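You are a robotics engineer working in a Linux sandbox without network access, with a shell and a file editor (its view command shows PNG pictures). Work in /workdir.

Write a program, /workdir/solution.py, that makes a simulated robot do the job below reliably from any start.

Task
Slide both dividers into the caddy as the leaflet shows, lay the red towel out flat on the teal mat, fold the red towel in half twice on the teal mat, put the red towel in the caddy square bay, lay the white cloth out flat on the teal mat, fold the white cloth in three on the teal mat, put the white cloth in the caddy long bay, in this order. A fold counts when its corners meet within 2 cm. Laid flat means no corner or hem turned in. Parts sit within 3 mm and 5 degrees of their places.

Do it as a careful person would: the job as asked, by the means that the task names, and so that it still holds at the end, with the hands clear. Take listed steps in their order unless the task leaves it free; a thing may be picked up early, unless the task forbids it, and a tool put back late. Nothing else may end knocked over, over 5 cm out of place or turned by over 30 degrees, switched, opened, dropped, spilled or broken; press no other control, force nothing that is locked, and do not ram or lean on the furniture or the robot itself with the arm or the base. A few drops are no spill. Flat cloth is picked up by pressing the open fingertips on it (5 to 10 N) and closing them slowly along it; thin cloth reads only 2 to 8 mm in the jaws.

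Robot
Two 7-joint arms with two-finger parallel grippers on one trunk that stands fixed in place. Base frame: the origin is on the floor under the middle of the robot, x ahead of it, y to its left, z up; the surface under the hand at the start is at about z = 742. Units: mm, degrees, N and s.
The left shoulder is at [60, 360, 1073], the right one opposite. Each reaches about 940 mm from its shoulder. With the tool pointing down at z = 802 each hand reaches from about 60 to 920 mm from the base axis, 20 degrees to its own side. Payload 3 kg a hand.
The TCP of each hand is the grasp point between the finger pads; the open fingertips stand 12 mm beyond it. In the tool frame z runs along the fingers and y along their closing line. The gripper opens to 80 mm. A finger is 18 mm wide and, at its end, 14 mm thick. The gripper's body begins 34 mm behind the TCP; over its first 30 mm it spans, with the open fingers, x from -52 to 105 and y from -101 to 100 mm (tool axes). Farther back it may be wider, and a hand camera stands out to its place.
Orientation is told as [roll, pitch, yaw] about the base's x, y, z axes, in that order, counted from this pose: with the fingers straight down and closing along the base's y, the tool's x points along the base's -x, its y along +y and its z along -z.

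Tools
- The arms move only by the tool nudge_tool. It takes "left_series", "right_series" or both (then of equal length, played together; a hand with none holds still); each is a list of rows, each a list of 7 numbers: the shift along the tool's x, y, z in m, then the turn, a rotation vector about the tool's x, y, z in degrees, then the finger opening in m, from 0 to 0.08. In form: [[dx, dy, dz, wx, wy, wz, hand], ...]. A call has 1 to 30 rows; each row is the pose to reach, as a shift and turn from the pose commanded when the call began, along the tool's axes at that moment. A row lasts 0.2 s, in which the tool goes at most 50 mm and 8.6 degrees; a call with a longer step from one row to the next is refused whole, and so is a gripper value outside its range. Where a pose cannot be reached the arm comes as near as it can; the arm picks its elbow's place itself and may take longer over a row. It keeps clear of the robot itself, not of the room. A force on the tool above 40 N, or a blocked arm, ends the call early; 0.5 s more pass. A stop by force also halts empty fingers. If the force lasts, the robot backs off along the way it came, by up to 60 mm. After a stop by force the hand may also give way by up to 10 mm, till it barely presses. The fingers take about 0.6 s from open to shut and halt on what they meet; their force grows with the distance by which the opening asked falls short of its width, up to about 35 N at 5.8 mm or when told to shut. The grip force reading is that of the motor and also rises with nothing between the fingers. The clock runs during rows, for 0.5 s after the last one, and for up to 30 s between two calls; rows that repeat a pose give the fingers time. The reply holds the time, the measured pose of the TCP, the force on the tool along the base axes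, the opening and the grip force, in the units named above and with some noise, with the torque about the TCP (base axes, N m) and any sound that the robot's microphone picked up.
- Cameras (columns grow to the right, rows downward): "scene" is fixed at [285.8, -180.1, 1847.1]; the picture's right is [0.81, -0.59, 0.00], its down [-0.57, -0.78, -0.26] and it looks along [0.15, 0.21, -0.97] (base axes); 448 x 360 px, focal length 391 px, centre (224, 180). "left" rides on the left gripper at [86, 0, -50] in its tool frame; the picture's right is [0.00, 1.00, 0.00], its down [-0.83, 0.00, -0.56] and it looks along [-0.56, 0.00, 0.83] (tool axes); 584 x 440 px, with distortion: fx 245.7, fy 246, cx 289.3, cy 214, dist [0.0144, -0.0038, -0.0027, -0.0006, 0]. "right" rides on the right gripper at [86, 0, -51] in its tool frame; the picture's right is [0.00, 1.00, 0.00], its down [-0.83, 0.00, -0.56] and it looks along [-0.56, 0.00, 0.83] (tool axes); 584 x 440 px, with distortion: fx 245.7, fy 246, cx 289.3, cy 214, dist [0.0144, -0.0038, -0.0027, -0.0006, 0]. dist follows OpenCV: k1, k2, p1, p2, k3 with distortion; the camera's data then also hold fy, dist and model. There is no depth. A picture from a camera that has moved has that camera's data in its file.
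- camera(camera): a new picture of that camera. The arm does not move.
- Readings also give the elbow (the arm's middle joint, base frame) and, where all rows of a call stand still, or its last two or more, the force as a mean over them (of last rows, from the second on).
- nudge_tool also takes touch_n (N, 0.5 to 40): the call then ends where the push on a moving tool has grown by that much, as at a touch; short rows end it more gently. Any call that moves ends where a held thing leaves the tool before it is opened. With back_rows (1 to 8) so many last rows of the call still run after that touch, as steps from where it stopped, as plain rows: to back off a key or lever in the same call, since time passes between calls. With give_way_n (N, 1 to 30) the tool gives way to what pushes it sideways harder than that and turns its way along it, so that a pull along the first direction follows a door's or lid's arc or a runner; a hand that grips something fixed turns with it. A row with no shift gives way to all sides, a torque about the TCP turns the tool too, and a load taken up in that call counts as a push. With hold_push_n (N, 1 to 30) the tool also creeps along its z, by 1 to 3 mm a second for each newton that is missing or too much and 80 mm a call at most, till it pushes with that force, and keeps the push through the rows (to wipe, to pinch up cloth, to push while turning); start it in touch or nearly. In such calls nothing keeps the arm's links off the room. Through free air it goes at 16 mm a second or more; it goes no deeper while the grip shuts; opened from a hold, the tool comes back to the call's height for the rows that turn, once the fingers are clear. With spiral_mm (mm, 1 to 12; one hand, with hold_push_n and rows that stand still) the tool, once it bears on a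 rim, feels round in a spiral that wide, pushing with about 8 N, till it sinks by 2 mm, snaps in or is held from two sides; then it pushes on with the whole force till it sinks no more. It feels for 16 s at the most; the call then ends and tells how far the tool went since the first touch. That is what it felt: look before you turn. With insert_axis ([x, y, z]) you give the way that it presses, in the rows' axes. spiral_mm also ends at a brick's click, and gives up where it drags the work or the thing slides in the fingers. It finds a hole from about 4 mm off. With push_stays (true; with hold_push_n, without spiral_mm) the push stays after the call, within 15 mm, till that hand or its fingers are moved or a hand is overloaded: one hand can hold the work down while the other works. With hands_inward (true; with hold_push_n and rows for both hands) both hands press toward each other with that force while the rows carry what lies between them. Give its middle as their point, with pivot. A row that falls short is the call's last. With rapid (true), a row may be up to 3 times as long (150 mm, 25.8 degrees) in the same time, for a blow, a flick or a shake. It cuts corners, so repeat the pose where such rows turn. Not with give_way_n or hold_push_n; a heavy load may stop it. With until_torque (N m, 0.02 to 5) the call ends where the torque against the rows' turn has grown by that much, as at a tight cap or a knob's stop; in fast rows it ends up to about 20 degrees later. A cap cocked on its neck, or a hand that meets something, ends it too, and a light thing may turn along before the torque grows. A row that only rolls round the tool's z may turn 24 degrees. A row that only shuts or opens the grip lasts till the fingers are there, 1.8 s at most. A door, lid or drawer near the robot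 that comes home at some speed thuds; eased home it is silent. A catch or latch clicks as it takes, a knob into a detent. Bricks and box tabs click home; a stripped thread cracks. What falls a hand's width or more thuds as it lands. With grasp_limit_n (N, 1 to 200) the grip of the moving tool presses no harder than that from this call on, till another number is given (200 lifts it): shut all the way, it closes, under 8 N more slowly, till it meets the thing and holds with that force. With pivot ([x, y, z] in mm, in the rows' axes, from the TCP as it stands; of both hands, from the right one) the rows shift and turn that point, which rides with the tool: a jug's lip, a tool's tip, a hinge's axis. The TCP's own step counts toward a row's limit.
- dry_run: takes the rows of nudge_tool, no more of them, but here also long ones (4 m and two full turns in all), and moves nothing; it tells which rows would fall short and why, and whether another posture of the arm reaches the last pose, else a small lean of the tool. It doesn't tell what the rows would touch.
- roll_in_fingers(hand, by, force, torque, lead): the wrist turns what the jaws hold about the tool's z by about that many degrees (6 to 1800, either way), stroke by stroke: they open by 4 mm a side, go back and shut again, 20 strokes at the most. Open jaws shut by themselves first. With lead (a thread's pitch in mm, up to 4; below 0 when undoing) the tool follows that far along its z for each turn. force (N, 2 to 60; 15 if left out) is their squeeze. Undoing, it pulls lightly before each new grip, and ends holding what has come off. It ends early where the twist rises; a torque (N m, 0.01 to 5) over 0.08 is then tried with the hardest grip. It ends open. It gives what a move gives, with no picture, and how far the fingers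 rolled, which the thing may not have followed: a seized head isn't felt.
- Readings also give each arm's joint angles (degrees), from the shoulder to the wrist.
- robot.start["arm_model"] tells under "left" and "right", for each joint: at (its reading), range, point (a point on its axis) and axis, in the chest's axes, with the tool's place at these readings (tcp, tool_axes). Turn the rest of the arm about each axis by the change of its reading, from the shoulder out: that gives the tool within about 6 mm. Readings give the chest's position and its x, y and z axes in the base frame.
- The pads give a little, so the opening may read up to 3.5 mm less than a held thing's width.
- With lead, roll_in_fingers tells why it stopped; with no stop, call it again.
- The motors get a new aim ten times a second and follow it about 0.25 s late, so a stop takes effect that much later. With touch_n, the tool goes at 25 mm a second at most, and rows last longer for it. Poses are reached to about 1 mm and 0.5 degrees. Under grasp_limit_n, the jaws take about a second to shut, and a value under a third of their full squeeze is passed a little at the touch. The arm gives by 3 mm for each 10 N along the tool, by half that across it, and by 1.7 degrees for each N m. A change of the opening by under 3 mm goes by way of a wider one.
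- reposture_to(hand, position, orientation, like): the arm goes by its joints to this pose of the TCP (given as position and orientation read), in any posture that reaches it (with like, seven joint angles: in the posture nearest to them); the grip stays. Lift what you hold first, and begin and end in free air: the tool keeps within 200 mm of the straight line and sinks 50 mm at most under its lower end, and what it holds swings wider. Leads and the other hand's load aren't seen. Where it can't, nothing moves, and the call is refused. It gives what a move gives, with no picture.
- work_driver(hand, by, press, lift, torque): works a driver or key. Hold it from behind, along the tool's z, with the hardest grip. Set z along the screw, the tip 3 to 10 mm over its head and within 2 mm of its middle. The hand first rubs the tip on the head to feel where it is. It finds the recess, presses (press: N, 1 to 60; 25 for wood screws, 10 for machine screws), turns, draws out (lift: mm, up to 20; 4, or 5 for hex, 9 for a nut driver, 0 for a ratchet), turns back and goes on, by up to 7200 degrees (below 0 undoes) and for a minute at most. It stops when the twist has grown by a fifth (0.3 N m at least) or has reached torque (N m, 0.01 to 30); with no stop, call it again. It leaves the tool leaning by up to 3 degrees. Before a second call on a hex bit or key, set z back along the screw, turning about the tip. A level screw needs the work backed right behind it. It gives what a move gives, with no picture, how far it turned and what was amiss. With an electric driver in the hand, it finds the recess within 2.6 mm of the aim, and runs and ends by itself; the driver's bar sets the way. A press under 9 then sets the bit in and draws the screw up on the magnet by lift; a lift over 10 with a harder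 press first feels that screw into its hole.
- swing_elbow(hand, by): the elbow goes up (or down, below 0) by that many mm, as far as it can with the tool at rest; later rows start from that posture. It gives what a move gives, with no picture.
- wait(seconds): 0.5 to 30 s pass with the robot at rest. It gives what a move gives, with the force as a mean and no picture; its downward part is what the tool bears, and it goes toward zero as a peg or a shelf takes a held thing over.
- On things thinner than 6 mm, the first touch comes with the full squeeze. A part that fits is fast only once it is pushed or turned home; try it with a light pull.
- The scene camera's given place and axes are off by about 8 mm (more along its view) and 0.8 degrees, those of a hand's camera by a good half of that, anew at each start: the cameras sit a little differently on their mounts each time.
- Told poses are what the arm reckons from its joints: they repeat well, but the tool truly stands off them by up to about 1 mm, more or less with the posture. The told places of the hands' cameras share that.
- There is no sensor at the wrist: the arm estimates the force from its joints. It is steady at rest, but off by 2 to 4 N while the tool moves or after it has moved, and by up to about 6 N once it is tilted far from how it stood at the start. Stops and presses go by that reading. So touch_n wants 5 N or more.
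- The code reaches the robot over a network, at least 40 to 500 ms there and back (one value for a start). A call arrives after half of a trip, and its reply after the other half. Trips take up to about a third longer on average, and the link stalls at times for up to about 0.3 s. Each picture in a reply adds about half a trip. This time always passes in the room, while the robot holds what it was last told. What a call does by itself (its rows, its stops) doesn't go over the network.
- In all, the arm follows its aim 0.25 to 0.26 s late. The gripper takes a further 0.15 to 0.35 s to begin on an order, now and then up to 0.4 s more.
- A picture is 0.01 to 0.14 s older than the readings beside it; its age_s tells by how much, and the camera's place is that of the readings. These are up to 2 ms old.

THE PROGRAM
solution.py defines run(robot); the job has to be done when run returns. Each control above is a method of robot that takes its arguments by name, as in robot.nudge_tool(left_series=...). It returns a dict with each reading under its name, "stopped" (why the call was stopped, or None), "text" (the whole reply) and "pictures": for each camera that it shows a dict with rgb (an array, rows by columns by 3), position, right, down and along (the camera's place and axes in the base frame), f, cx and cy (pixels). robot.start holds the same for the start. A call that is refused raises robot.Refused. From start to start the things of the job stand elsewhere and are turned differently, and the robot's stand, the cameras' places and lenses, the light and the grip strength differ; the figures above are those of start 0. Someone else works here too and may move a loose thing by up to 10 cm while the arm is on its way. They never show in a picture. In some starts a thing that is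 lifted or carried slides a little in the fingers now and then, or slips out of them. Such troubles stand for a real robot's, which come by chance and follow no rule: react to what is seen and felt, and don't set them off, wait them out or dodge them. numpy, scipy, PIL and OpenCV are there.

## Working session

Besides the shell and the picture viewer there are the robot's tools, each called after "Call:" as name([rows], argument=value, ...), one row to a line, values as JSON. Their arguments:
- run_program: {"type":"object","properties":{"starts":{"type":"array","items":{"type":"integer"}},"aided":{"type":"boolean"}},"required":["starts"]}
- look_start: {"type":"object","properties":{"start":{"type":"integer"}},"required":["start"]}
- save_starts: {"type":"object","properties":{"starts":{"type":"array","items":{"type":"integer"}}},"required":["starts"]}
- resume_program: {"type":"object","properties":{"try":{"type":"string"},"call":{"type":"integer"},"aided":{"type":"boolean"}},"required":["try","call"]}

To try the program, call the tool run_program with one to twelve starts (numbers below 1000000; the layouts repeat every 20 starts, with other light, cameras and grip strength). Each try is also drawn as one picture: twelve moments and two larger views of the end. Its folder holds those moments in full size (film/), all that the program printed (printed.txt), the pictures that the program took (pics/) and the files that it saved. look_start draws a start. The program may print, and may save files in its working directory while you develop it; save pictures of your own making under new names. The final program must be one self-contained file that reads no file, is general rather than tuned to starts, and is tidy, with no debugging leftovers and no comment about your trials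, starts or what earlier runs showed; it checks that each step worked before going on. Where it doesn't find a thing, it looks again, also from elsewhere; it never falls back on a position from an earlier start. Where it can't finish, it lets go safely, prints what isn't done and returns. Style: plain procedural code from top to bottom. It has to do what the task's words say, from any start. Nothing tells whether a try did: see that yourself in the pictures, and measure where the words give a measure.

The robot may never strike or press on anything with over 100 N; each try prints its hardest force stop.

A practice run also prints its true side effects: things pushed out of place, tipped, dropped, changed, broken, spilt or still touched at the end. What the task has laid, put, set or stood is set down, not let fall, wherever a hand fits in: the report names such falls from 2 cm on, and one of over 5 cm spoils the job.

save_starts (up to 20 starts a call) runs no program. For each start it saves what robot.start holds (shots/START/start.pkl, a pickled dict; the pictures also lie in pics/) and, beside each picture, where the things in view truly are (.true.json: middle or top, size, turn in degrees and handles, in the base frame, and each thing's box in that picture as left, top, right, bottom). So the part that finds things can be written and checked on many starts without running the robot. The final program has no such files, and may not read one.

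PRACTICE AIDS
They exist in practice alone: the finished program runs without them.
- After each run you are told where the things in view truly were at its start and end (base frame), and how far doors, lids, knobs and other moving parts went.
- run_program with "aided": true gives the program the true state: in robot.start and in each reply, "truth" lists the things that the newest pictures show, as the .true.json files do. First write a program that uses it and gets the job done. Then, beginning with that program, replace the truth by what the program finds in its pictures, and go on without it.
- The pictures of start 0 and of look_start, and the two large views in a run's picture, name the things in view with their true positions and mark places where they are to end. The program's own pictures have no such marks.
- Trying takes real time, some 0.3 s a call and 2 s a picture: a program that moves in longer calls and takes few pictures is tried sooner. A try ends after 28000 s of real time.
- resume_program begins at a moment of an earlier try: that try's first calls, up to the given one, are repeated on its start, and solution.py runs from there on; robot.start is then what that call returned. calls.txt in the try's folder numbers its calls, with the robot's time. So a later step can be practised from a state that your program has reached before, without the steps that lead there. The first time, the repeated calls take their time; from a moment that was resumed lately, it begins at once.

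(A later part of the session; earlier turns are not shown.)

```bash
cd /workdir/dev; cat p30_survey.py p40_dividers.py
```

```text
# ---------------------------------------------------------------- the bench, the mat and the caddy

def park(*hands):
    """Raise the hands and draw them back to their own sides."""
    goals = {}
    for hand in hands:
        raised = at(position(hand), max(position(hand)[2], STATE["mat"]["z"] + 150))
        goals[hand] = [(raised,), (np.array([380.0, 500.0 * SIDE[hand], STATE["mat"]["z"] + 290]), turned(),
                                   None if holding(hand) else 80.0)]
    if any(np.linalg.norm(position(hand) - points[-1][0]) > 10 for hand, points in goals.items()):
        move(goals)


def stand_aside(hand):
    """Get a hand out of the way of the other one's work on the mat."""
    place = position(hand)
    if place[1] * SIDE[hand] < 440:
        height = max(place[2], STATE["mat"]["z"] + 130)
        move({hand: [(at(place, height),), (np.array([400.0, 470.0 * SIDE[hand], max(height, STATE["mat"]["z"] + 240)]),
                                            turned(-45 * SIDE[hand]))]})


def let_go():
    """Set down on the mat whatever the hands hold, and draw them back."""
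    for hand in HANDS:
        if holding(hand):
            if not holding(other(hand)):
                park(other(hand))
                over = at(STATE["mat"]["middle"], max(position(hand)[2], STATE["mat"]["z"] + 150))
                move({hand: [(at(position(hand), over[2]),), (over, turned())]})
            lowering = {each: (at(position(each), STATE["mat"]["z"] + TIP + 6),) for each in HANDS if holding(each)}
            move(lowering, step=5.0, touch_n=8)
            set_grip({each: 40.0 for each in lowering}, 2)
    park(*HANDS)


def look_down(hand, xy, height, yaw=0.0):
    """A picture from that high over a point of the bench."""
    go({hand: (*camera_pose(at(xy, STATE["mat"]["z"] + height), yaw, 24.0), 80.0)}, rest=1)
    return look(hand)


def search(finder, what, hands=HANDS):
    """Look over the bench, from one place after another, until the finder gives something."""
    for x, y, height in ((520, 290, 450), (500, 130, 480), (650, 400, 480), (400, 480, 420)):
        for hand in (hand for hand in hands if not holding(hand)):
            if abs(position(other(hand))[1]) < 380 and y < 250:
                park(other(hand))
            found = finder(look_down(hand, (x, y * SIDE[hand]), height))
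            if found is not None:
                return found
    raise Trouble(f"the {what} was not found")


def spot_mat(view):
    chart = plan(view, STATE["mat"]["z"], view["place"], 600, 2.0)
    for part in blobs(colour_mask(chart["rgb"], "teal"), 10000)[:1]:
        middle, angle, length, width = box_round(outline(chart, part))
        if width > 0.75 * MAT_SIZE[1]:
            return {"middle": middle, "angle": angle, "length": length, "width": width, "z": STATE["mat"]["z"]}
    return None


def calibrate(hand):
    """Find how the hand's camera truly sits, and the mat's place and height, from views of the mat's edges."""
    mat = STATE["mat"]
    views = []
    for ahead, height, yaw, pitch in ((0, 350, -75 * SIDE[hand], 24), (0, 350, 75 * SIDE[hand], 24),
                                      (-140, 220, 0, -3), (35, 260, 0, 36)):
        go({hand: camera_pose(at(mat["middle"] + [ahead, 0], mat["z"] + height), yaw, pitch)}, rest=1)
        views.append(look(hand))
    guess = np.array([0, 0, 0, 0, 0, 0, *mat["middle"], mat["angle"], mat["length"], mat["width"], mat["z"]], float)
    for reach in (22, 6, 2.5):
        corners = box_corners(guess[6:8], *guess[8:])
        edges = [(view, k, edge_pixels(mounted(view, guess), light(view, (-1, 1, 0)), corners[k - 1], corners[k],
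                                       unit(2 * corners.mean(axis=0) - corners[k - 1] - corners[k]), reach, 3))
                 for view in views for k in range(4)]

        def errors(values):
            box = box_corners(values[6:8], *values[8:])
            return np.concatenate([misses(mounted(view, values), pixels, box[k - 1], box[k]) for view, k, pixels in edges]
                                  + [values[:3] / 20, values[3:6] / 2])

        guess = least_squares(errors, guess, loss="soft_l1", f_scale=0.3).x
    if np.sum(np.abs(errors(guess)) < 0.5) < 250:
        raise Trouble(f"the {hand} camera could not be set by the mat's edges")
    STATE["mount"][hand] = guess[:6]
    STATE["mat"] = {"middle": guess[6:8], "angle": guess[8], "length": guess[9], "width": guess[10], "z": guess[11]}
    tint = np.median(views[0]["rgb"][colour_mask(views[0]["rgb"], "teal")], axis=0)
    STATE["balance"][hand] = np.float32(MAT_TINT * tint[1] / tint)


def mat_heading():
    return wrapped(STATE["mat"]["angle"], 0, 90)


def on_mat(ahead, left):
    """A point given from the mat's middle, along its sides."""
    return STATE["mat"]["middle"] + ahead * towards(mat_heading()) + left * across(towards(mat_heading()))


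def rim_level():
    return STATE["mat"]["z"] - MAT_THICKNESS + CADDY_HEIGHT


def spot_caddy(view):
    """The caddy's rough place: a grey square with coloured bench all round it."""
    grain = 4.0
    chart = plan(view, rim_level(), view["place"], 560, grain)
    grey = np.where(chart["seen"], 2.0 * colour_mask(chart["rgb"], "grey") - 1, 0).astype(np.float32)
    ticks = np.arange(-60, 61) * grain
    xs, ys = np.meshgrid(ticks, ticks, indexing="ij")
    best = (0.0, None)
    for angle in range(-45, 45, 3):
        c, s = towards(angle)
        inside = CADDY_SIZE / 2 - np.maximum(np.abs(c * xs + s * ys), np.abs(c * ys - s * xs))
        band, ring = (inside > 0) & (inside < 40), (inside < 0) & (inside > -14)
        score = cv2.filter2D(grey, -1, np.float32(band / band.sum() - ring / ring.sum()), borderType=cv2.BORDER_CONSTANT)
        if score.max() > best[0]:
            cell = np.array(np.unravel_index(np.argmax(score), score.shape))
            best = (score.max(), {"middle": chart["origin"] + cell * grain, "angle": float(angle)})
    return best[1] if best[0] > 1.1 else None


def fit_caddy(view, caddy):
    """The caddy's exact place, from the outline of its rounded rim; None if the picture does not bear it out."""
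    signal = -np.abs(light(view, (1, -1, 0))) - np.abs(light(view, (0, 1, -1)))
    yellow = ndimage.binary_dilation(colour_mask(view["rgb"], "yellow"), iterations=2)
    view = dict(view, free=view["free"] & ~yellow)
    guess = np.array([*caddy["middle"], caddy["angle"], 0.0])

    def sides(values):
        for k in range(4):
            outward = towards(values[2] + 90 * k)
            from_outside = (view["place"][:2] - values[:2]) @ outward > CADDY_SIZE / 2
            z = rim_level() + values[3] - (CADDY_HEIGHT - 2 if from_outside else 2)
            middle = values[:2] + outward * (CADDY_SIZE / 2 - 2)
            yield at(middle - 150 * across(outward), z), at(middle + 150 * across(outward), z), at(outward, 0)

    for reach in (12, 4, 2):
        edges = [edge_pixels(view, signal, start + 2 * outward, end + 2 * outward, -outward, reach, 2.5)
                 for start, end, outward in sides(guess)]

        def errors(values):
            parts = [[values[3] / 2], (values[:3] - guess[:3]) / 100]
            for pixels, (start, end, outward) in zip(edges, sides(values)):
                clear = unit(np.cross(end - start, start - view["place"]))
                clear *= 2 * np.sign(clear @ outward)
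                parts.append(misses(view, pixels, start + clear, end + clear))
            return parts

        guess = least_squares(lambda values: np.concatenate(errors(values)), guess, loss="cauchy", f_scale=0.5).x
    agreeing = [np.sum(np.abs(part) < 0.8) for part in errors(guess)[2:]]
    if sorted(agreeing)[1] < 6 or sum(agreeing) < 40:
        return None
    return {"middle": guess[:2], "angle": guess[2]}


def in_caddy(caddy, along, left):
    """A point given in the caddy's own axes: along the long divider, and towards the short one's side."""
    return caddy["middle"] + along * towards(caddy["angle"]) + left * across(towards(caddy["angle"]))


def ribs_show(view, caddy):
    """How plainly ribs show where the leaflet has the three slots, on walls that are otherwise smooth."""
    wall = CADDY_SIZE / 2 - 8
    shade = np.log(cv2.GaussianBlur(view["rgb"].mean(axis=2), (0, 0), 0.6) + 8)
    total = 0.0
    for slot, run in (((-wall, LONG_SLOT), (0, 1)), ((wall, LONG_SLOT), (0, 1)), ((SHORT_SLOT, wall), (1, 0))):
        grid = [[at(in_caddy(caddy, *(np.array(slot) + k * np.array(run))), rim_level() - depth) for k in range(-14, 15)]
                for depth in range(4, 28, 4)]
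        total += np.abs(np.diff(sample(shade, pixels_of(view, grid)), axis=1)).mean()
    return total


def find_caddy():
    """Find the caddy and which way round it stands."""
    for height in (360, 420):
        caddy = search(spot_caddy, "caddy", ("right", "left"))
        hand = nearer_hand(caddy["middle"])
        hand = other(hand) if holding(hand) else hand
        park(other(hand))
        view = look_down(hand, caddy["middle"], height)
        caddy = fit_caddy(view, spot_caddy(view) or caddy)
        if caddy is not None:
            ways = [dict(caddy, angle=wrapped(caddy["angle"] + turn)) for turn in (0, 90, 180, 270)]
            STATE["caddy"] = max(ways, key=lambda way: ribs_show(view, way))
            return
    raise Trouble("the caddy's rim was not made out")


def survey():
    """Find the mat, set both cameras by it, and find the caddy."""
    STATE["mat"] = search(spot_mat, "teal mat")
    for hand in ("right", "left"):
        park(other(hand))
        calibrate(hand)
    park("left")
    find_caddy()


# ---------------------------------------------------------------- the dividers
# A plate is a dict of its middle, its length and its frame: along it, through it, and up its height.

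def standing_plate(kind, xy, angle, top):
    return {"middle": at(xy, top - DIVIDER_HEIGHT / 2), "length": DIVIDER_LENGTH[kind],
            "frame": Rotation.from_euler("z", angle, degrees=True).as_matrix()}


def plate_point(plate, along=0.0, through=0.0, up=0.0):
    return plate["middle"] + plate["frame"] @ [along, through, up]


def shifted(plate, change):
    """The plate shifted along and turned about its own axes."""
    return dict(plate, middle=plate_point(plate, *change[:3]),
                frame=plate["frame"] @ Rotation.from_rotvec(change[3:], degrees=True).as_matrix())


def seated_plate(kind):
    """Where the leaflet has this divider."""
    caddy = STATE["caddy"]
    top = rim_level() - CADDY_HEIGHT + CADDY_WALL + DIVIDER_HEIGHT
    if kind == "long":
        return standing_plate(kind, in_caddy(caddy, 0, LONG_SLOT), caddy["angle"], top)
    left = (LONG_SLOT + DIVIDER_THICKNESS / 2 + CADDY_SIZE / 2 - CADDY_WALL) / 2
    return standing_plate(kind, in_caddy(caddy, SHORT_SLOT, left), caddy["angle"] - 90, top)


def fit_plate(view, plate, free, reaches=(9, 3, 2), lowest=-math.inf):
    """Fit the plate to its yellow outline above the lowest level, changing only the free ones of its six freedoms.

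    Returns the plate and how many points of the outline agree with it.
    """
    half = np.array([plate["length"], DIVIDER_THICKNESS, DIVIDER_HEIGHT]) / 2
    signal = light(view, (0, 0.2, -1))
    near_yellow = ndimage.binary_dilation(colour_mask(view["rgb"], "yellow"), iterations=2).astype(np.float32)
    for reach in reaches:
        eye = (view["place"] - plate["middle"]) @ plate["frame"]
        edges = []
        for (a, b, run), sign_a, sign_b in itertools.product(((0, 1, 2), (1, 2, 0), (2, 0, 1)), (-1, 1), (-1, 1)):
            if (sign_a * eye[a] > half[a]) == (sign_b * eye[b] > half[b]):
                continue
            ends = np.zeros((2, 3))
            ends[:, a], ends[:, b], ends[:, run] = sign_a * half[a], sign_b * half[b], (-half[run], half[run])
            start, end = (plate_point(plate, *point) for point in ends)
            if min(start[2], end[2]) < lowest:
                ends[:, 2] = np.maximum(ends[:, 2], lowest - plate["middle"][2])
                start, end = (plate_point(plate, *point) for point in ends)
                if run != 2:
                    continue
            if run != 1:
                pixels = edge_pixels(view, signal, start, end, unit(plate["middle"] - (start + end) / 2), reach, 1.0)
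                if len(pixels):
                    edges.append((ends, pixels[sample(near_yellow, pixels[None])[0] > 0.5]))

        def moved(values):
            change = np.zeros(6)
            change[list(free)] = values
            return shifted(plate, change)

        def errors(values):
            trial = moved(values)
            return np.concatenate([values / 30] + [misses(view, pixels, plate_point(trial, *ends[0]), plate_point(trial, *ends[1]))
                                                   for ends, pixels in edges])

        best = least_squares(errors, np.zeros(len(free)), loss="cauchy", f_scale=max(0.6, reach / 6)).x
        agreeing = int(np.sum(np.abs(errors(best)[len(free):]) < 1.0))
        plate = moved(best)
    return plate, agreeing


def spot_divider(view, kind):
    """The rough place of the divider's upper edge, taking it to be standing, and the breadth it shows."""
    top = seated_plate(kind)["middle"][2] + DIVIDER_HEIGHT / 2
    for part in blobs(ndimage.binary_closing(colour_mask(view["rgb"], "yellow") & (view["free"] > 0)), 120):
        points = on_plane(view, np.argwhere(part)[:, ::-1], top * UP)[:, :2]
        middle, angle, length, width = box_round(points)
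        if 0.8 < length / DIVIDER_LENGTH[kind] < 1.1 and width < 80:
            sideways = across(towards(angle))
            middle = middle + sideways * np.sign((middle - view["place"][:2]) @ sideways) * max(width / 2 - 2, 0)
            return standing_plate(kind, middle, angle, top), width
    return None


def find_divider(kind):
    """Find the divider; the long one's frame is turned so that its ribs lie as they must in the caddy."""
    plate, _ = search(lambda view: spot_divider(view, kind), kind + " divider")
    hand = nearer_hand(plate["middle"])
    park(other(hand))
    sideways = plate["frame"][:2, 1] * np.sign((np.array([400.0, 200.0 * SIDE[hand]]) - plate["middle"][:2]) @ plate["frame"][:2, 1])
    for aside, height in ((150, 380), (-150, 400)):
        view = look_down(hand, plate["middle"][:2] + aside * sideways, height)
        plate, width = spot_divider(view, kind) or (plate, None)
        if width is None:
            continue
        if width > 40:
            raise Trouble("the divider lies flat")
        plate, agreeing = fit_plate(view, plate, (0, 1, 5), (6, 3, 2))
        log("found", plate["middle"], heading(plate["frame"][:, 0]), width, agreeing)  #D
        if agreeing < 45:
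            continue
        if kind == "long":
            view = look_down(hand, plate["middle"][:2], 300)
            blueness = tints(view["rgb"])[1]
            ways = [shifted(plate, [0, 0, 0, 0, 0, turn]) for turn in (0, 180)]
            ribs = [sample(blueness, pixels_of(view, [[plate_point(way, SHORT_SLOT + along, through, 6)
                                                       for along in (-5, -4, 4, 5) for through in (5, 6, 7)]])).mean()
                    for way in ways]
            log("ribs", np.array(ribs) * 10)  #D
            plate = ways[int(np.argmin(ribs))]
        return plate
    raise Trouble(f"the {kind} divider was not made out")


def in_hand(hand, plate):
    return dict(plate, middle=(plate["middle"] - position(hand)) @ axes(hand), frame=axes(hand).T @ plate["frame"])


def out_of_hand(hand, held):
    return dict(held, middle=position(hand) + axes(hand) @ held["middle"], frame=axes(hand) @ held["frame"])


def hand_for(held, plate, raised=0.0):
    """The waypoint that puts the held plate in the given one's place, or so much above it."""
    pose = plate["frame"] @ held["frame"].T
    return plate["middle"] + raised * UP - pose @ held["middle"], pose


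def check_holding(hand, what):
    if not holding(hand):
        raise Trouble(f"the {what} is not in the fingers")


def take_divider(hand, plate, goal):
    """Grip the standing plate by its upper edge, at a spot that the hand can also bring to the goal, and lift it."""
    options = []
    for along, turn in itertools.product(np.arange(-plate["length"] / 2 + 42, plate["length"] / 2 - 41, 7.0), (0, 180)):
        if plate["length"] > 200 and abs(along - SHORT_SLOT) < 24:
            continue
        yaws = [wrapped(heading(each["frame"][:, 0]) + turn, -70 * SIDE[hand]) for each in (plate, goal)]
        stretch = max(stretch_to(hand, plate_point(each, along)) for each in (plate, goal))
        options.append((abs(along) + 10 * max(stretch - REACH + 8, 0) + sum(abs(yaw + 40 * SIDE[hand]) for yaw in yaws),
                        along, yaws[0]))
    _, along, yaw = min(options)
    spot = plate_point(plate, along, 0, DIVIDER_HEIGHT / 2 - 11)
    go({hand: (spot + 70 * UP, turned(yaw), 24.0)})
    if move({hand: (spot,)}, step=14.0, rest=1):
        raise Trouble("the fingers met something over the divider")
    set_grip({hand: 0.0}, 2)
    check_holding(hand, "divider")
    held = in_hand(hand, plate)
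    held["middle"][1] = 0.0
    held["frame"] = np.round(held["frame"])
    go({hand: (spot + 70 * UP,)}, step=15.0)
    return held


def look_along(hand, held):
    """Measure the caddy with the holding hand's camera, first setting that by the plate, which runs midway between the fingers."""
    view = look(hand)
    half = np.array([[0.0, DIVIDER_THICKNESS / 2, 0.0], [0.0, -DIVIDER_THICKNESS / 2, 0.0]]) @ axes(hand).T
    plate = out_of_hand(hand, held)
    middle = (position(hand) - plate["middle"]) @ plate["frame"][:, 0]
    run = np.sign(axes(hand)[:, 0] @ plate["frame"][:, 0])
    start, end = (plate_point(plate, middle + run * reach, 0, DIVIDER_HEIGHT / 2) for reach in (30, 70))
    flanks = [edge_pixels(view, light(view, (0, 0.2, -1)), start + side, end + side, -unit(side), 12, 1.0) for side in half]
    if min(len(flank) for flank in flanks) >= 15:
        offset = np.mean([np.median((on_plane(view, flank, start, plate["frame"][:, 2]) - start) @ axes(hand)[:, 1]) for flank in flanks])
        log("through", offset * 10, [len(flank) for flank in flanks])  #D
        if abs(offset) < 3:
            STATE["mount"][hand] = STATE["mount"][hand] + offset * np.array([-1.15, 0, 0, 0, 0.22, 0])
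            view = mounted(view, STATE["mount"][hand])
    caddy = fit_caddy(view, STATE["caddy"])
    log("along", caddy and (caddy["middle"].round(2).tolist(), round(caddy["angle"], 2)))  #D
    if caddy is None:
        raise Trouble("the caddy is not where it was")
    STATE["caddy"] = caddy


def look_from_side(hand, held):
    """Measure with the other hand's camera, against the caddy, how far along, how high and how level the plate is held."""
    plate = out_of_hand(hand, held)
    sideways = plate["frame"][:, 1] * -SIDE[hand] * np.sign(plate["frame"][1, 1])
    go({other(hand): (*camera_pose(plate["middle"] + 320 * sideways + 200 * UP, heading(-sideways), -24.0), 80.0)}, rest=1)
    view = look(other(hand))
    yellow = ndimage.binary_opening(colour_mask(view["rgb"], "yellow"))
    points = (on_plane(view, np.argwhere(yellow)[:, ::-1], plate["middle"], sideways) - plate["middle"]) @ plate["frame"]
    points = points[(np.abs(points[:, 0]) < plate["length"] / 2 + 30) & (np.abs(points[:, 2]) < 48 + 0.2 * np.abs(points[:, 0]))]
    if len(points) < 400:
        raise Trouble("the divider was not seen in the fingers")
    middle, angle, _, _ = box_round(points[:, [0, 2]])
    plate, agreeing = fit_plate(view, shifted(plate, [middle[0], 0, middle[1], 0, -angle, 0]), (0, 1, 2, 4), (7, 3, 2))
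    caddy = fit_caddy(view, STATE["caddy"])
    if agreeing < 45 or caddy is None:
        raise Trouble("the divider was not made out over the caddy")
    along = towards(caddy["angle"])
    error = (caddy["middle"] - STATE["caddy"]["middle"]) @ along
    new = in_hand(hand, dict(plate, middle=plate["middle"] - at(error * along, 0)))
    new["middle"][1] = 0.0
    log("side", agreeing, "caddy err", error, "d", new["middle"] - held["middle"], Rotation.from_matrix(new["frame"] @ held["frame"].T).as_rotvec(degrees=True), "now", out_of_hand(hand, new)["middle"])  #D
    return new


def plate_width(view):
    """How broad the held plate shows to its own hand's camera, which changes at once if it shifts in the fingers."""
    return colour_mask(view["rgb"], "yellow")[60:160, 200:380].sum() / 100


def aim_divider(hand, kind, held):
    """Bring the held divider over the caddy, measure both, and bring it over its slots."""
    clear = CADDY_HEIGHT + 38
    caddy = STATE["caddy"]
    left = LONG_SLOT if kind == "long" else 62.0
    lengthwise = standing_plate(kind, in_caddy(caddy, 0, left), caddy["angle"], rim_level() + 14)
    if abs(wrapped(heading(hand_for(held, lengthwise)[1][:, 0]), 180) - 180) > 100 and kind == "short":
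        lengthwise = shifted(lengthwise, [0, 0, 0, 0, 0, 180])
    hover, pose = hand_for(held, lengthwise, clear)
    go({hand: [(at(position(hand), hover[2]),), (hover, pose)]}, step=30.0, rest=1)
    check_holding(hand, "divider")
    look_along(hand, held)
    held = look_from_side(hand, held)
    tshow(kind + " divider")  #D
    if kind == "short":
        park(other(hand))
    hover, pose = hand_for(held, seated_plate(kind), clear)
    go({hand: (hover, pose)}, step=30.0, rest=1)
    check_holding(hand, "divider")
    if kind == "short":
        look_along(hand, held)
    return held


def slide_in(hand, kind, held):
    """Lower the held divider into its slots, aiming afresh whenever it catches."""
    depth = CADDY_HEIGHT - CADDY_WALL
    for along, through, turn in ((0, 0, 0), (0, 0, 0), (0.7, 0, 0.2), (-0.7, 0, -0.2), (0, 0.8, 0), (0, -0.8, 0),
                                 (0.7, 0.6, -0.2), (-0.7, -0.6, 0.2)):
        try:
            held = aim_divider(hand, kind, held)
        except Trouble as trouble:
            print(f"{kind} divider: {trouble}")
            log("TROUBLE aim", trouble); show()  #D
            check_holding(hand, "divider")
            find_caddy()
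            continue
        goal = shifted(seated_plate(kind), [along, through, 0, 0, 0, turn])
        if kind == "short":
            go({hand: [hand_for(held, shifted(goal, [-2.5, 0, 0, 0, 0, 0]), raised) for raised in (depth + 24, depth + 8)]},
               step=15.0)
        else:
            go({hand: hand_for(held, goal, depth + 14)}, step=15.0)
        settle(hand, *hand_for(held, goal, depth + 4))
        show("settled", [hand]); log("want", hand_for(held, goal, depth + 4)[0])  #D
        before = plate_width(look(hand))
        tshow(kind + " divider")  #D
        why = move({hand: hand_for(held, goal, depth - 12)}, step=3.0, touch_n=9)
        after = plate_width(look(hand))
        show("entered", [hand]); log("width", before, after); tshow(kind + " divider")  #D
        if why or abs(after - before) > 0.07 * before:
            continue
        move({hand: hand_for(held, goal, -4.0)}, step=5.0, touch_n=9)
        show("bottom", [hand]); tshow(kind + " divider")  #D
        if out_of_hand(hand, held)["middle"][2] - goal["middle"][2] < 6:
            return
    raise Trouble(f"the {kind} divider does not go into its slots")


def is_seated(hand, kind):
    """Whether the divider's upper edge runs where it should, seen slantwise."""
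    goal = seated_plate(kind)
    sideways = goal["frame"][:2, 1] * np.sign((SHOULDER[hand] - goal["middle"][:2]) @ goal["frame"][:2, 1])
    spot = at(goal["middle"][:2] + 190 * sideways, goal["middle"][2] + 260)
    go({hand: [(at(position(hand), max(position(hand)[2], spot[2] - 150)),), (*camera_pose(spot, heading(-sideways), 5.0), 80.0)]}, rest=1)
    view = look(hand)
    plate, agreeing = fit_plate(view, goal, (0, 2, 4), (6, 3, 2), rim_level() + 2)
    rises = [plate_point(plate, end)[2] - goal["middle"][2] for end in (-goal["length"] / 2, goal["length"] / 2)]
    log("seated?", agreeing, np.array(rises), (plate["middle"] - goal["middle"]) @ goal["frame"])  #D
    return agreeing >= 25 and max(np.abs(rises)) < 2.5


def fit_divider(kind):
    for _ in range(4):
        try:
            plate = find_divider(kind)
            hand = nearer_hand(plate["middle"])
            held = take_divider(hand, plate, seated_plate(kind))
            slide_in(hand, kind, held)
            set_grip({hand: 20.0})
            go({hand: (position(hand) + 60 * UP,)})
            park(other(hand))
            if is_seated(hand, kind):
                return
        except Trouble as trouble:
            print(f"{kind} divider: {trouble}")
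            log("TROUBLE", trouble); show(); shot("scene", f"trouble{int(STATE['reading']['time'])}"); tshow(kind + " divider"); tshow("caddy")  #D
            let_go()
    raise Trouble(f"the {kind} divider is not in its place")
```

```bash
cd /workdir/dev; cat p50_cloth_seeing.py p60_cloth.py
```

```text
# ---------------------------------------------------------------- seeing cloth

def white_mask(chart):
    """What is pale and colourless on the bench, leaving out the caddy and whatever stands behind the mat."""
    grey = colour_mask(chart["rgb"], "grey")
    coloured = ndimage.binary_opening(~grey & chart["seen"] & (chart["rgb"].sum(axis=-1) > 90), iterations=4)
    if not coloured.any():
        return coloured
    bench = np.zeros(grey.shape, np.uint8)
    cv2.fillConvexPoly(bench, cv2.convexHull(np.argwhere(blobs(coloured, 1)[0])[:, ::-1].astype(np.int32)), 1)
    size = CADDY_SIZE + 6
    for box in (box_corners(STATE["caddy"]["middle"], STATE["caddy"]["angle"], size, size, 0),
                box_corners(on_mat(MAT_SIZE[0] / 2 + 208, 0), mat_heading(), 400, MAT_SIZE[1], 0)):
        cv2.fillConvexPoly(bench, np.int32((box[:, :2] - chart["origin"]) / chart["grain"])[:, ::-1], 0)
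    return grey & (bench > 0) & (chart["rgb"][..., 1] > 0.7 * np.median(chart["rgb"][coloured, 1]))


def spot_cloth(view, colour):
    """The cloth's outline and shading, and whether the picture shows all of it."""
    chart = plan(view, STATE["mat"]["z"] + 2, view["place"], 380)
    mask = colour_mask(chart["rgb"], "red") if colour == "red" else white_mask(chart)
    mask = ndimage.binary_opening(mask & chart["seen"], iterations=2)
    hidden = ~ndimage.binary_erosion(chart["seen"], iterations=3)
    shade = np.log(cv2.GaussianBlur(chart["rgb"].sum(axis=2), (0, 0), 1.0) + 20)
    found = []
    for part in blobs(mask, 6000)[:4]:
        border = resampled(outline(chart, part))
        inner = ndimage.binary_erosion(ndimage.binary_fill_holes(part), iterations=5)
        if box_round(border)[2] < 1.55 * CLOTH_SIDE and box_round(border)[3] > 45:
            found.append(dict(box_of(border), border=border, whole=not (part & hidden).any(),
                              points=chart["origin"] + np.argwhere(inner), shades=shade[inner]))
    return max(found, key=lambda cloth: cloth["whole"], default=None)


def see_cloth(colour, near):
    """Look down on the cloth, which is thought to lie near this point."""
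    for _ in range(4):
        hand = "left" if near[1] > -170 else "right"
        stand_aside(other(hand))
        found = spot_cloth(look_down(hand, np.minimum(near + [5, 0], [650, 440]), 360), colour)
        cloth = found or search(lambda view: spot_cloth(view, colour), CLOTH_NAME[colour])
        if found and cloth["whole"] and np.linalg.norm(cloth["middle"] - near) < 110:
            return cloth
        near = cloth["middle"]
    raise Trouble(f"the {CLOTH_NAME[colour]} is not seen whole")


def box_of(border):
    """The least rectangle round an outline, and how far its worst corner is from the outline."""
    middle, angle, length, width = box_round(border)
    gaps = [np.linalg.norm(border - corner[:2], axis=1).min() for corner in box_corners(middle, angle, length, width, 0)]
    return {"middle": middle, "angle": angle, "length": length, "width": width, "gap": max(gaps),
            "area": cv2.contourArea(border.astype(np.float32))}


def unevenness(cloth, point, radius):
    """How much the cloth's shading varies round a point: about 0 where it lies smooth, 1 or more at a fold."""
    shades = cloth["shades"][np.linalg.norm(cloth["points"] - point, axis=1) < radius]
    return math.log((shades.std() + 0.004) / 0.016) if len(shades) > 20 else 2.0


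def resampled(border, spacing=1.0):
    """A closed line, smoothed and with evenly spaced points."""
    border = ndimage.gaussian_filter1d(border.astype(float), 1.2, axis=0, mode="wrap")
    loop = np.vstack([border, border[:1]])
    run = np.concatenate([[0.0], np.cumsum(np.linalg.norm(np.diff(loop, axis=0), axis=1))])
    marks = np.arange(0, run[-1], spacing)
    return np.column_stack([np.interp(marks, run, loop[:, k]) for k in (0, 1)])


def corners_of(cloth):
    """The tips of an outline, in order round it, each with the two edges that leave it and a mark for how like a true corner it is."""
    border, count = cloth["border"], len(cloth["border"])
    ahead, behind = np.roll(border, -14, axis=0) - border, border - np.roll(border, 14, axis=0)
    bend = np.degrees(np.arctan2(behind[:, 0] * ahead[:, 1] - behind[:, 1] * ahead[:, 0], np.sum(ahead * behind, axis=1)))
    corners = []
    for k in np.flatnonzero((bend > 42) & (bend == ndimage.maximum_filter1d(bend, 25, mode="wrap"))):
        edges, waviness = [], 0.0
        for way in (1, -1):
            points = border[(k + way * np.arange(4, 30)) % count]
            direction = np.linalg.svd(points - points.mean(axis=0), full_matrices=False)[2][0]
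            direction *= np.sign(direction @ (points[-1] - points[0]))
            edges.append((points.mean(axis=0), direction))
            waviness += np.std((points - points.mean(axis=0)) @ across(direction))
        angle = (heading(edges[1][1]) - heading(edges[0][1])) % 360
        tip, bluntness = border[k], 10.0
        if 30 < angle < 140:
            meeting = edges[0][0] + edges[0][1] * np.linalg.solve(np.column_stack([edges[0][1], -edges[1][1]]), edges[1][0] - edges[0][0])[0]
            bluntness = np.linalg.norm(meeting - tip)
            tip = meeting if bluntness < 4 else tip
        flaw = abs(angle - 88) / 18 + waviness / 2 + max(bluntness - 2, 0) / 6 + 1.4 * unevenness(cloth, tip, 22)
        corners.append({"tip": tip, "index": k, "angle": angle, "inward": towards(heading(edges[0][1]) + angle / 2), "flaw": flaw})
    return corners


# ---------------------------------------------------------------- handling cloth
# A grip is a dict of the tool's axes and of where the TCP stands with the fingers open (start) and shut (end).
TUNE = dict(push=9, rounds=7, shake=1, inset=16, bite=(24, 38, 40, 34), roll=(2.2, 2.9, 3.0, 3.0), tilt=20, over=(16, 16), share=0.42, prefer=0, lead=13.0, even=0)


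def over_mat(xy, height):
    """The place for the TCP that has the fingertips this high over the mat's level."""
    return at(xy, STATE["mat"]["z"] + TIP + height)


def from_mat(xy):
    """How far ahead of the mat's middle and how far left of it a point is."""
    return (xy - on_mat(0, 0)) @ np.column_stack([towards(mat_heading()), across(towards(mat_heading()))])


def work_place():
    """The middle of a cloth that is laid out: a little to the left, which keeps the right hand off the caddy."""
    return on_mat(-13, 16)


def easy_yaw(hand, closing):
    """The yaw, easiest on the wrist, that has the fingers close along this direction."""
    return wrapped(heading(closing) + 90, -45 * SIDE[hand], 180)


def upright(hand, yaw, gap=CLOTH_SIDE):
    """Tool axes for work on the mat: the camera lifted a little, or the right hand leaning away where the left one is close."""
    leans = (0.0, 8.0) if hand == "left" else (-13.0, 7.0)
    return turned(yaw, np.interp(gap, (135, 200), leans))


def leaning(pose, way, angle):
    """The tool axes with the hand leant over towards this direction."""
    return Rotation.from_rotvec(angle * at(across(way), 0), degrees=True).as_matrix() @ pose


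def on_cloth(border, points):
    return all(cv2.pointPolygonTest(border.astype(np.float32), tuple(point), False) > 0 for point in points)


def surface_grip(border, tip, closing, wide=44.0):
    """A pinch of the top layer, as near to a tip of the outline as both open fingertips stand on the cloth; or None."""
    feet = np.array([a * (wide / 2 + 13) * closing + b * 10 * across(closing) for a in (-1, 1) for b in (-1, 1)])
    shifts = np.array(list(itertools.product(np.arange(-66, 67, 3.0), repeat=2)))
    for shift in shifts[np.argsort(np.linalg.norm(shifts, axis=1))]:
        if on_cloth(border, tip + shift + feet):
            return {"start": tip + shift, "end": tip + shift, "wide": wide, "bite": 32.0}
    return None


def edge_grip(border, point, inward, yaw, layers=1):
    """A pinch of all layers at the edge near a point: one fingertip holds the cloth down, the other sweeps the edge up to it."""
    bite, lead = TUNE["bite"][layers - 1], TUNE["lead"] if layers == 1 else 13.0
    offsets = (border - point) @ np.column_stack([inward, across(inward)])
    in_line = offsets[(np.abs(offsets[:, 1]) < 9) & (np.abs(offsets[:, 0]) < 40), 0]
    if not len(in_line):
        return None
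    pad = point + (np.median(in_line) + bite) * inward
    wide = min(bite + lead + (np.median(in_line) - in_line.min() if lead > 0 else 0), 70.0)
    if not on_cloth(border, [pad + a * inward + b * across(inward) for a in (0, 12) for b in (-8, 8)]):
        return None
    start = pad - wide / 2 * inward
    return {"start": start, "end": start if layers == 1 and TUNE["even"] else pad + 2 * inward, "wide": wide, "bite": bite, "pad": pad,
            "pose": leaning(turned(yaw), inward, -TUNE["roll"][layers - 1])}


def corner_grip(border, tip, inward, sideways, yaw):
    """An edge pinch as near to a corner as there is room for the fingertips; or None."""
    grips = (edge_grip(border, tip + inset * sideways, inward, yaw) for inset in range(TUNE["inset"], 38, 3))
    return next((grip for grip in grips if grip), None)


def touch_down(grips):
    """Bring the open fingertips to just over the cloth."""
    hovers = {hand: over_mat(grip["start"], 110) for hand, grip in grips.items()}
    if len(grips) == 2:
        between = hovers["left"] - hovers["right"]
        hovers = {hand: hovers[hand] + SIDE[hand] * unit(between) * max(240 - np.linalg.norm(between), 0) / 2 for hand in HANDS}
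    halfway = {}
    for hand, grip in grips.items():
        height = max(position(hand)[2], hovers[hand][2])
        yaw = (yaw_and_lean(hand, axes(hand))[0] + yaw_and_lean(hand, grip["pose"])[0]) / 2
        halfway[hand] = [(at(position(hand), height),), (at((position(hand) + hovers[hand]) / 2, height), turned(yaw))]
    go(halfway)
    go({hand: (hovers[hand], grip["pose"], grip["wide"]) for hand, grip in grips.items()})
    go({hand: [(over_mat(grip["start"], 70),), (over_mat(grip["start"], 36),)] for hand, grip in grips.items()}, rest=1)
    move({hand: (over_mat(grip["start"], 7), grip["pose"]) for hand, grip in grips.items()}, step=5.0, touch_n=12)


def press_through(rows, push):
    """Keep the fingertips pressed on the cloth through these rows of (point, axes, opening), going on after a stop."""
    for _ in range(5):
        why = play({hand: [(at(xy, position(hand)[2]), pose, grip) for xy, pose, grip in each[:1] * 5 + each]
                    for hand, each in rows.items()}, hold_push_n=push)
        if not why:
            return
        show("JOLT", list(rows))  #D
        row = re.search(r"row (\d+)", why)
        done = max(int(row.group(1)) - 7, 0) if row else 0
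        rows = {hand: each[min(done, len(each) - 1):] for hand, each in rows.items()}
        push = max(push - 1.0, 6.0)


def pinch(grips):
    """Press the open fingertips on the cloth, close them slowly along it, and raise it a little."""
    touch_down(grips)
    shares = [*np.linspace(0, 1, int(max(grip["wide"] for grip in grips.values()) / 4) + 1), 1, 1]
    press_through({hand: [(grip["start"] + share * (grip["end"] - grip["start"]), grip["pose"], (1 - share) * grip["wide"])
                          for share in shares] for hand, grip in grips.items()}, TUNE["push"])
    set_grip({hand: 0.0 for hand in grips})
    show("pinched", list(grips))  #D
    move({hand: (position(hand) + 10 * UP, None, 0.0) for hand in grips}, step=4.0, rest=2)
    log("raised", *[opening(hand) for hand in grips], "edge" if all("pad" in g for g in grips.values()) else "face")  #D
    if not all(holding(hand) for hand in grips):
        move({hand: (position(hand) - 6 * UP,) for hand in grips}, step=5.0)
        release(grips)
        raise Trouble("the fingers did not catch the cloth")


def stroke(lines):
    """Press the shut fingertips on the cloth and slide it along; lines maps a hand to its start, end and tool axes."""
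    touch_down({hand: {"start": start, "pose": pose, "wide": 0.0} for hand, (start, _, pose) in lines.items()})
    press_through({hand: [(start + (end - start) * share, pose, 0.0) for share in [*np.linspace(0, 1, 6), 1]]
                   for hand, (start, end, pose) in lines.items()}, 6.0)
    show("stroked", list(lines))  #D
    move({hand: (position(hand) + 60 * UP,) for hand in lines}, step=20.0)


def carry(goals, step=24.0, rest=0):
    """Move with cloth in the fingers."""
    why = move(goals, step, rest)
    if not all(holding(hand) for hand in goals):
        raise Trouble("the cloth slipped out of the fingers")
    if why:
        raise Trouble(why)


def release(hands, wide=28.0):
    """Open the fingers and draw them back out of the cloth."""
    set_grip({hand: wide for hand in hands})
    move({hand: (position(hand) - 75 * axes(hand)[:, 2],) for hand in hands}, step=16.0)


def side_by_side(middle, gap, height, turn):
    """Waypoints for both hands, this far apart about a point, with their cameras outward."""
    return {hand: (over_mat(middle + SIDE[hand] * gap / 2 * across(towards(turn)), height), upright(hand, turn - 90 * SIDE[hand], gap))
            for hand in HANDS}


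def together(*steps):
    return {hand: [step[hand] for step in steps] for hand in HANDS}


def hands_gap():
    return np.linalg.norm(position("left") - position("right"))


def drag(hand, grip, end):
    """Pinch the cloth and trail it straight to a point, which draws out its hems."""
    stand_aside(other(hand))
    pinch({hand: grip})
    way = unit(end - grip["end"])
    carry({hand: [(over_mat(grip["end"] + 12 * way, 26),), (over_mat(end - 12 * way, 24),), (over_mat(end, 8),)]}, rest=1)
    release([hand])


def shake():
    """Shake out the hanging cloth."""
    play({hand: [(position(hand) + rise * UP, axes(hand), 0.0) for rise in (60, -10, 90, -10, 90, -10, 0, 0)] for hand in HANDS}, rapid=True)


def lay_out(hem):
    """Lift the cloth by the two corners of a hem, draw the hem straight, and trail the cloth onto the mat."""
    turn, grips = hem["turn"], hem["grips"]
    pinch(grips)
    way = -towards(mat_heading()) * np.sign(hem["inward"] @ towards(turn))
    end = work_place() + (CLOTH_SIDE / 2 - grips["left"]["bite"] + 4) * way
    if not hem["by edge"]:
        end = end + 35 * across(towards(mat_heading()))
    start, gap, held = end - 235 * way, hands_gap(), (position("left") + position("right"))[:2] / 2
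    for shares in ((0.0, 0.25, 0.5), (0.75, 1.0)):
        carry(together(*[side_by_side(held + (start - held) * share, gap, 130 + 130 * share ** 0.5, turn + (mat_heading() - turn) * share)
                         for share in shares]), step=30.0)
        raise_elbow("left")
    move(side_by_side(start, CLOTH_SIDE - 18, 260, mat_heading()), step=4.0, touch_n=6)
    gap = hands_gap() - 7
    log("gap", gap)  #D
    carry(side_by_side(start, gap, 260, mat_heading()))
    if TUNE["shake"]:
        shake()
    steps = [(-230, 232), (-25, 40), (6, 24), (2, 6)]
    carry(together(*[side_by_side(end + ahead * way, gap, height, mat_heading()) for ahead, height in steps]), step=22.0, rest=1)
    if not hem["by edge"]:
        set_grip({hand: 10.0 for hand in HANDS}, 2)
        press_through({hand: [(position(hand)[:2] + 24 * share * way, axes(hand), 10 + 44 * share) for share in [*np.linspace(0, 1, 9), 1, 1]]
                       for hand in HANDS}, 5.0)
    release(HANDS, max(STATE["grip"]["left"], 28.0))
    return way


def in_reach(hand, grip):
    """Whether the hand can make this grip, with its body clear of the dividers and of what stands behind the mat."""
    dividers = [plate_point(plate, along, 0, DIVIDER_HEIGHT / 2) for plate in map(seated_plate, DIVIDER_LENGTH)
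                for along in np.linspace(-plate["length"] / 2, plate["length"] / 2, 25)]
    x, y, z = ((dividers - over_mat(grip["start"], 0)) @ grip["pose"]).T
    touching = (z < -31) & (x > -54) & (x < 108) & (np.abs(y) < np.where(x < 36, 104, 45))
    ahead, left = from_mat(grip["start"])
    behind = max(from_mat((over_mat(grip["start"], 0) + grip["pose"] @ [x, y, 0])[:2])[0] for x in (-40, 40) for y in (-100, 100))
    return (stretch_to(hand, grip["start"]) < REACH - 10 and not touching.any() and ahead > -175
            and behind < (236 if left < 290 else 280))


def grips_for(border, ends, inward, turn):
    """Grips for the two corners of a hem: at the edge where both hands have room to stand upright, else on the cloth's face."""
    yaws = {hand: turn - 90 * SIDE[hand] for hand in HANDS}
    grips = {hand: corner_grip(border, ends[hand]["tip"], inward, -SIDE[hand] * across(towards(turn)), yaws[hand]) for hand in HANDS}
    if all(grips.values()) and np.linalg.norm(grips["left"]["end"] - grips["right"]["end"]) > 150:
        return grips, True
    grips = {hand: surface_grip(border, ends[hand]["tip"], inward) for hand in HANDS}
    gap = np.linalg.norm(grips["left"]["end"] - grips["right"]["end"]) if all(grips.values()) else 0.0
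    if gap < 100:
        return None, False
    return {hand: dict(grips[hand], pose=upright(hand, yaws[hand], gap)) for hand in HANDS}, False


def best_hem(cloth, trailed):
    """The two corners most likely to be the ends of one hem that both hands can take, with a mark for how doubtful that is.

    trailed is the direction in which the cloth was last drawn; the hem that came last then is the likeliest to be clean.
    """
    border, hems = cloth["border"], []
    for first, second in itertools.permutations(corners_of(cloth), 2):
        chord = second["tip"] - first["tip"]
        length, inward = np.linalg.norm(chord), across(unit(chord))
        turn = wrapped(heading(chord) - 90, 10, 180)
        if not 0.48 * CLOTH_SIDE < length < 1.06 * CLOTH_SIDE or not -48 < turn < 68:
            continue
        between = np.roll(border, -first["index"], axis=0)[:(second["index"] - first["index"]) % len(border)]
        bulge = (between - first["tip"]) @ inward
        doubt = (first["flaw"] + second["flaw"] + abs(length - CLOTH_SIDE + 10) / 30 + max(-bulge.min() - 4, 0) / 10
                 + max(bulge.max() - 12, 0) / 20 + abs(turn) / 60 - inward @ trailed)
        if doubt > 16:
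            continue
        ends = dict(zip(HANDS, sorted((first, second), key=lambda corner: -corner["tip"] @ across(towards(turn)))))
        grips, by_edge = grips_for(border, ends, inward, turn)
        if grips:
            doubt += sum(max(np.linalg.norm(grips[hand]["end"] - ends[hand]["tip"]) - 42, 0) for hand in HANDS) / 15
            hems.append({"grips": grips, "by edge": by_edge, "ends": ends, "turn": turn, "inward": inward, "doubt": doubt})
    return min(hems, key=lambda hem: hem["doubt"], default=None)


def fetch_corner(cloth, hem, hand):
    """Bring the corner of a hem that this hand cannot take to where it can."""
    tip, outward = hem["ends"][hand]["tip"], SIDE[hand] * across(towards(mat_heading()))
    spots = [hem["ends"][other(hand)]["tip"] + length * towards(heading(outward) + angle)
             for length in (240, 270, 300, 350) for angle in range(-60, 61, 5)]
    spots = [spot for spot in spots if stretch_to(hand, spot) < REACH - 10 and -140 < from_mat(spot)[0] < 115 and from_mat(spot)[1] > -115]
    goal = min(spots, key=lambda spot: np.linalg.norm(spot - tip), default=on_mat(0, 0))
    for angle in sorted(range(0, 360, 30), key=lambda angle: towards(mat_heading() + angle) @ (goal - tip)):
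        inward = towards(mat_heading() + angle)
        if not 0.45 < inward @ hem["ends"][hand]["inward"] < 0.95:
            continue
        for fetcher in sorted(HANDS, key=lambda each: stretch_to(each, tip)):
            sideways = across(inward) * np.sign(across(inward) @ hem["ends"][hand]["inward"])
            grip = corner_grip(cloth["border"], tip, inward, sideways, easy_yaw(fetcher, inward))
            if grip and in_reach(fetcher, grip):
                log("FETCH", tip, goal, fetcher, angle)  #D
                drag(fetcher, grip, grip["pad"] + goal - tip)
                return
    trail_corner(cloth)


def trail_corner(cloth):
    """Trail the cloth across the mat by its best corner on the far right."""
    corner = max(corners_of(cloth), key=lambda corner: corner["tip"] @ towards(mat_heading() - 50) - 15 * corner["flaw"])
    log("DRAW", corner["tip"], corner["flaw"])  #D
    closing = across(corner["inward"])
    grip = surface_grip(cloth["border"], corner["tip"], closing)
    hand = "left" if grip["end"][1] > 60 else "right"
    drag(hand, dict(grip, pose=upright(hand, easy_yaw(hand, closing))), on_mat(55, -115))


def square_corners(cloth):
    """The corners of a cloth that lies about square to the mat, by (far or near, left or right) as 1 or -1."""
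    ahead = towards(wrapped(cloth["angle"], mat_heading(), 90))
    return {(far, left): cloth["border"][np.argmax(cloth["border"] @ (far * ahead + left * across(ahead)))]
            for far in (1, -1) for left in (1, -1)}


def lies_flat(cloth):
    corners = square_corners(cloth)
    sides = [np.linalg.norm(corners[a, b] - corners[b, -a]) for a, b in corners]
    log("sides", np.array(sides), cloth["area"])  #D
    return min(sides) > CLOTH_SIDE - 16 and cloth["gap"] < 16 and cloth["area"] > 0.92 * CLOTH_SIDE ** 2


def flatten(colour, near):
    trailed = np.array([TUNE["prefer"], 0.0])
    for _ in range(TUNE["rounds"]):
        cloth = see_cloth(colour, near)
        near = cloth["middle"]
        dcloth(colour, cloth)  #D
        if lies_flat(cloth) and np.linalg.norm(near - work_place()) < 25:
            return cloth
        hem = best_hem(cloth, trailed)
        beyond = [hand for hand in HANDS if hem and not in_reach(hand, hem["grips"][hand])]
        try:
            if not hem:
                trail_corner(cloth)
                near = on_mat(0, 0)
            elif beyond:
                trailed = 2 * hem["inward"]
                fetch_corner(cloth, hem, beyond[-1])
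            else:
                log("LAY", hem["grips"]["left"]["end"], hem["grips"]["right"]["end"], hem["turn"], hem["doubt"], hem["by edge"])  #D
                trailed = 1.5 * lay_out(hem)
                near = work_place()
        except Trouble as trouble:
            print(f"{CLOTH_NAME[colour]}: {trouble}")
            log("TROUBLE", trouble); show()  #D
            let_go()
    dcloth(colour, see_cloth(colour, near))  #D
    raise Trouble(f"the {CLOTH_NAME[colour]} does not lie flat")


def fold_over(grips, ends):
    """Pinch an edge and carry it over, in a low arc, to these points."""
    pinch(grips)
    goals = {}
    for hand, grip in grips.items():
        shift, goals[hand] = ends[hand] - grip["end"], []
        pose = upright(hand, yaw_and_lean(hand, grip["pose"])[0]) if len(grips) == 2 else grip["pose"]
        reach = np.linalg.norm(shift) / 2
        for share, height, lean in ((0.12, 0.33 * reach, 0.2), (0.35, 0.58 * reach, 0.6), (0.55, 0.6 * reach, 0.9),
                                    (0.8, 0.33 * reach + 8, 1), (0.97, 20, 1), (1, 13, 1)):
            leant = leaning(pose, unit(shift), lean * TUNE["tilt"])
            goals[hand].append((at(grip["end"] + share * shift, STATE["mat"]["z"] + max(height, 13)) - TIP * leant[:, 2], leant))
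    carry(goals, step=16.0, rest=1)
    shot(list(grips)[0], "t_%04d_fold" % STATE["reading"]["time"])  #D
    release(grips)


def fold_hem(cloth, far, share):
    """Take the far hem (1) or the near hem (-1) with both hands and lay it this share of the way to the opposite edge."""
    corners, grips, ends = square_corners(cloth), {}, {}
    for hand in HANDS:
        left = SIDE[hand]
        tip, opposite = corners[far, left], corners[-far, left]
        inward = unit(sum(corners[-far, each] - corners[far, each] for each in (1, -1)))
        grips[hand] = corner_grip(cloth["border"], tip, inward, unit(corners[far, -left] - tip), heading(-far * inward) - 90 * left)
        if not grips[hand]:
            raise Trouble("there is no room for the fingers on the hem")
        inset = np.linalg.norm((grips[hand]["end"] - tip) @ across(inward))
        ends[hand] = (tip + share * (opposite - tip) + inset * unit(corners[-far, -left] - opposite)
                      + (TUNE["over"][0] - grips[hand]["bite"]) * inward)
    fold_over(grips, ends)


def fold_end(cloth):
    """Take the right end of the doubled cloth and lay it on the left end."""
    corners = square_corners(cloth)
    right, left = (corners[-1, side] + TUNE["share"] * (corners[1, side] - corners[-1, side]) for side in (-1, 1))
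    inward = unit(left - right)
    grip = edge_grip(cloth["border"], right, inward, heading(inward) - 90, 2)
    stand_aside("left")
    fold_over({"right": grip}, {"right": left + (TUNE["over"][1] - grip["bite"]) * inward})


def stow(cloth, side, layers, bay, way):
    """Take the folded cloth by its left (1) or right (-1) edge and trail it into a bay of the caddy, along this direction."""
    corners = square_corners(cloth)
    held, trailing = ((corners[1, each] + corners[-1, each]) / 2 for each in (side, -side))
    inward, length = unit(trailing - held), np.linalg.norm(trailing - held)
    yaw = wrapped(heading(inward) + 90, 0, 180)
    grip = edge_grip(cloth["border"], held, inward, yaw, layers)
    stand_aside("left")
    pinch({"right": grip})
    hanging, pose = length - grip["bite"], turned(yaw + wrapped(heading(way) - heading(-inward)))
    start, end = bay - (length / 2 - 12) * way, bay + (length / 2 - grip["bite"] + 6) * way
    high = hanging + 85
    carry({"right": [(over_mat(grip["end"] + 0.25 * hanging * inward, 0.6 * hanging), turned(yaw)),
                     (over_mat(grip["end"] + 0.5 * hanging * inward, high),)]}, step=20.0)
    shot("right", "t_%04d_hang" % STATE["reading"]["time"]); tshow("red towel"); tshow("white cloth")  #D
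    carry({"right": (over_mat(start, high), pose)}, step=20.0, rest=3)
    carry({"right": [(over_mat(start, hanging + 8),), (over_mat(end - 18 * way, 36),), (over_mat(end, 15),)]}, step=14.0, rest=1)
    shot("right", "t_%04d_stow" % STATE["reading"]["time"])  #D
    release(["right"])


def bay_middle(colour):
    inner = CADDY_SIZE / 2 - CADDY_WALL
    if colour == "red":
        return in_caddy(STATE["caddy"], (SHORT_SLOT - 2 - inner) / 2, (LONG_SLOT + 2 + inner) / 2)
    return in_caddy(STATE["caddy"], 0, (LONG_SLOT - 2 - inner) / 2)


def do_red():
    cloth = flatten("red", np.array([450.0, 310.0]))
    fold_hem(cloth, 1, 1.0)
    cloth = see_cloth("red", on_mat(-70, 16))
    dcloth("red", cloth, "F1")  #D
    fold_end(cloth)
    cloth = see_cloth("red", on_mat(-70, 70))
    dcloth("red", cloth, "F2")  #D
    stow(cloth, -1, 4, bay_middle("red"), -across(towards(STATE["caddy"]["angle"])))


def do_white():
    cloth = flatten("white", np.array([620.0, 300.0]))
    fold_hem(cloth, 1, 0.65)
    cloth = see_cloth("white", on_mat(-50, 16))
    dcloth("white", cloth, "F1")  #D
    fold_hem(cloth, -1, 0.98)
    cloth = see_cloth("white", on_mat(-13, 16))
    dcloth("white", cloth, "F2")  #D
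    stow(cloth, 1, 3, bay_middle("white"), -towards(STATE["caddy"]["angle"]))
```

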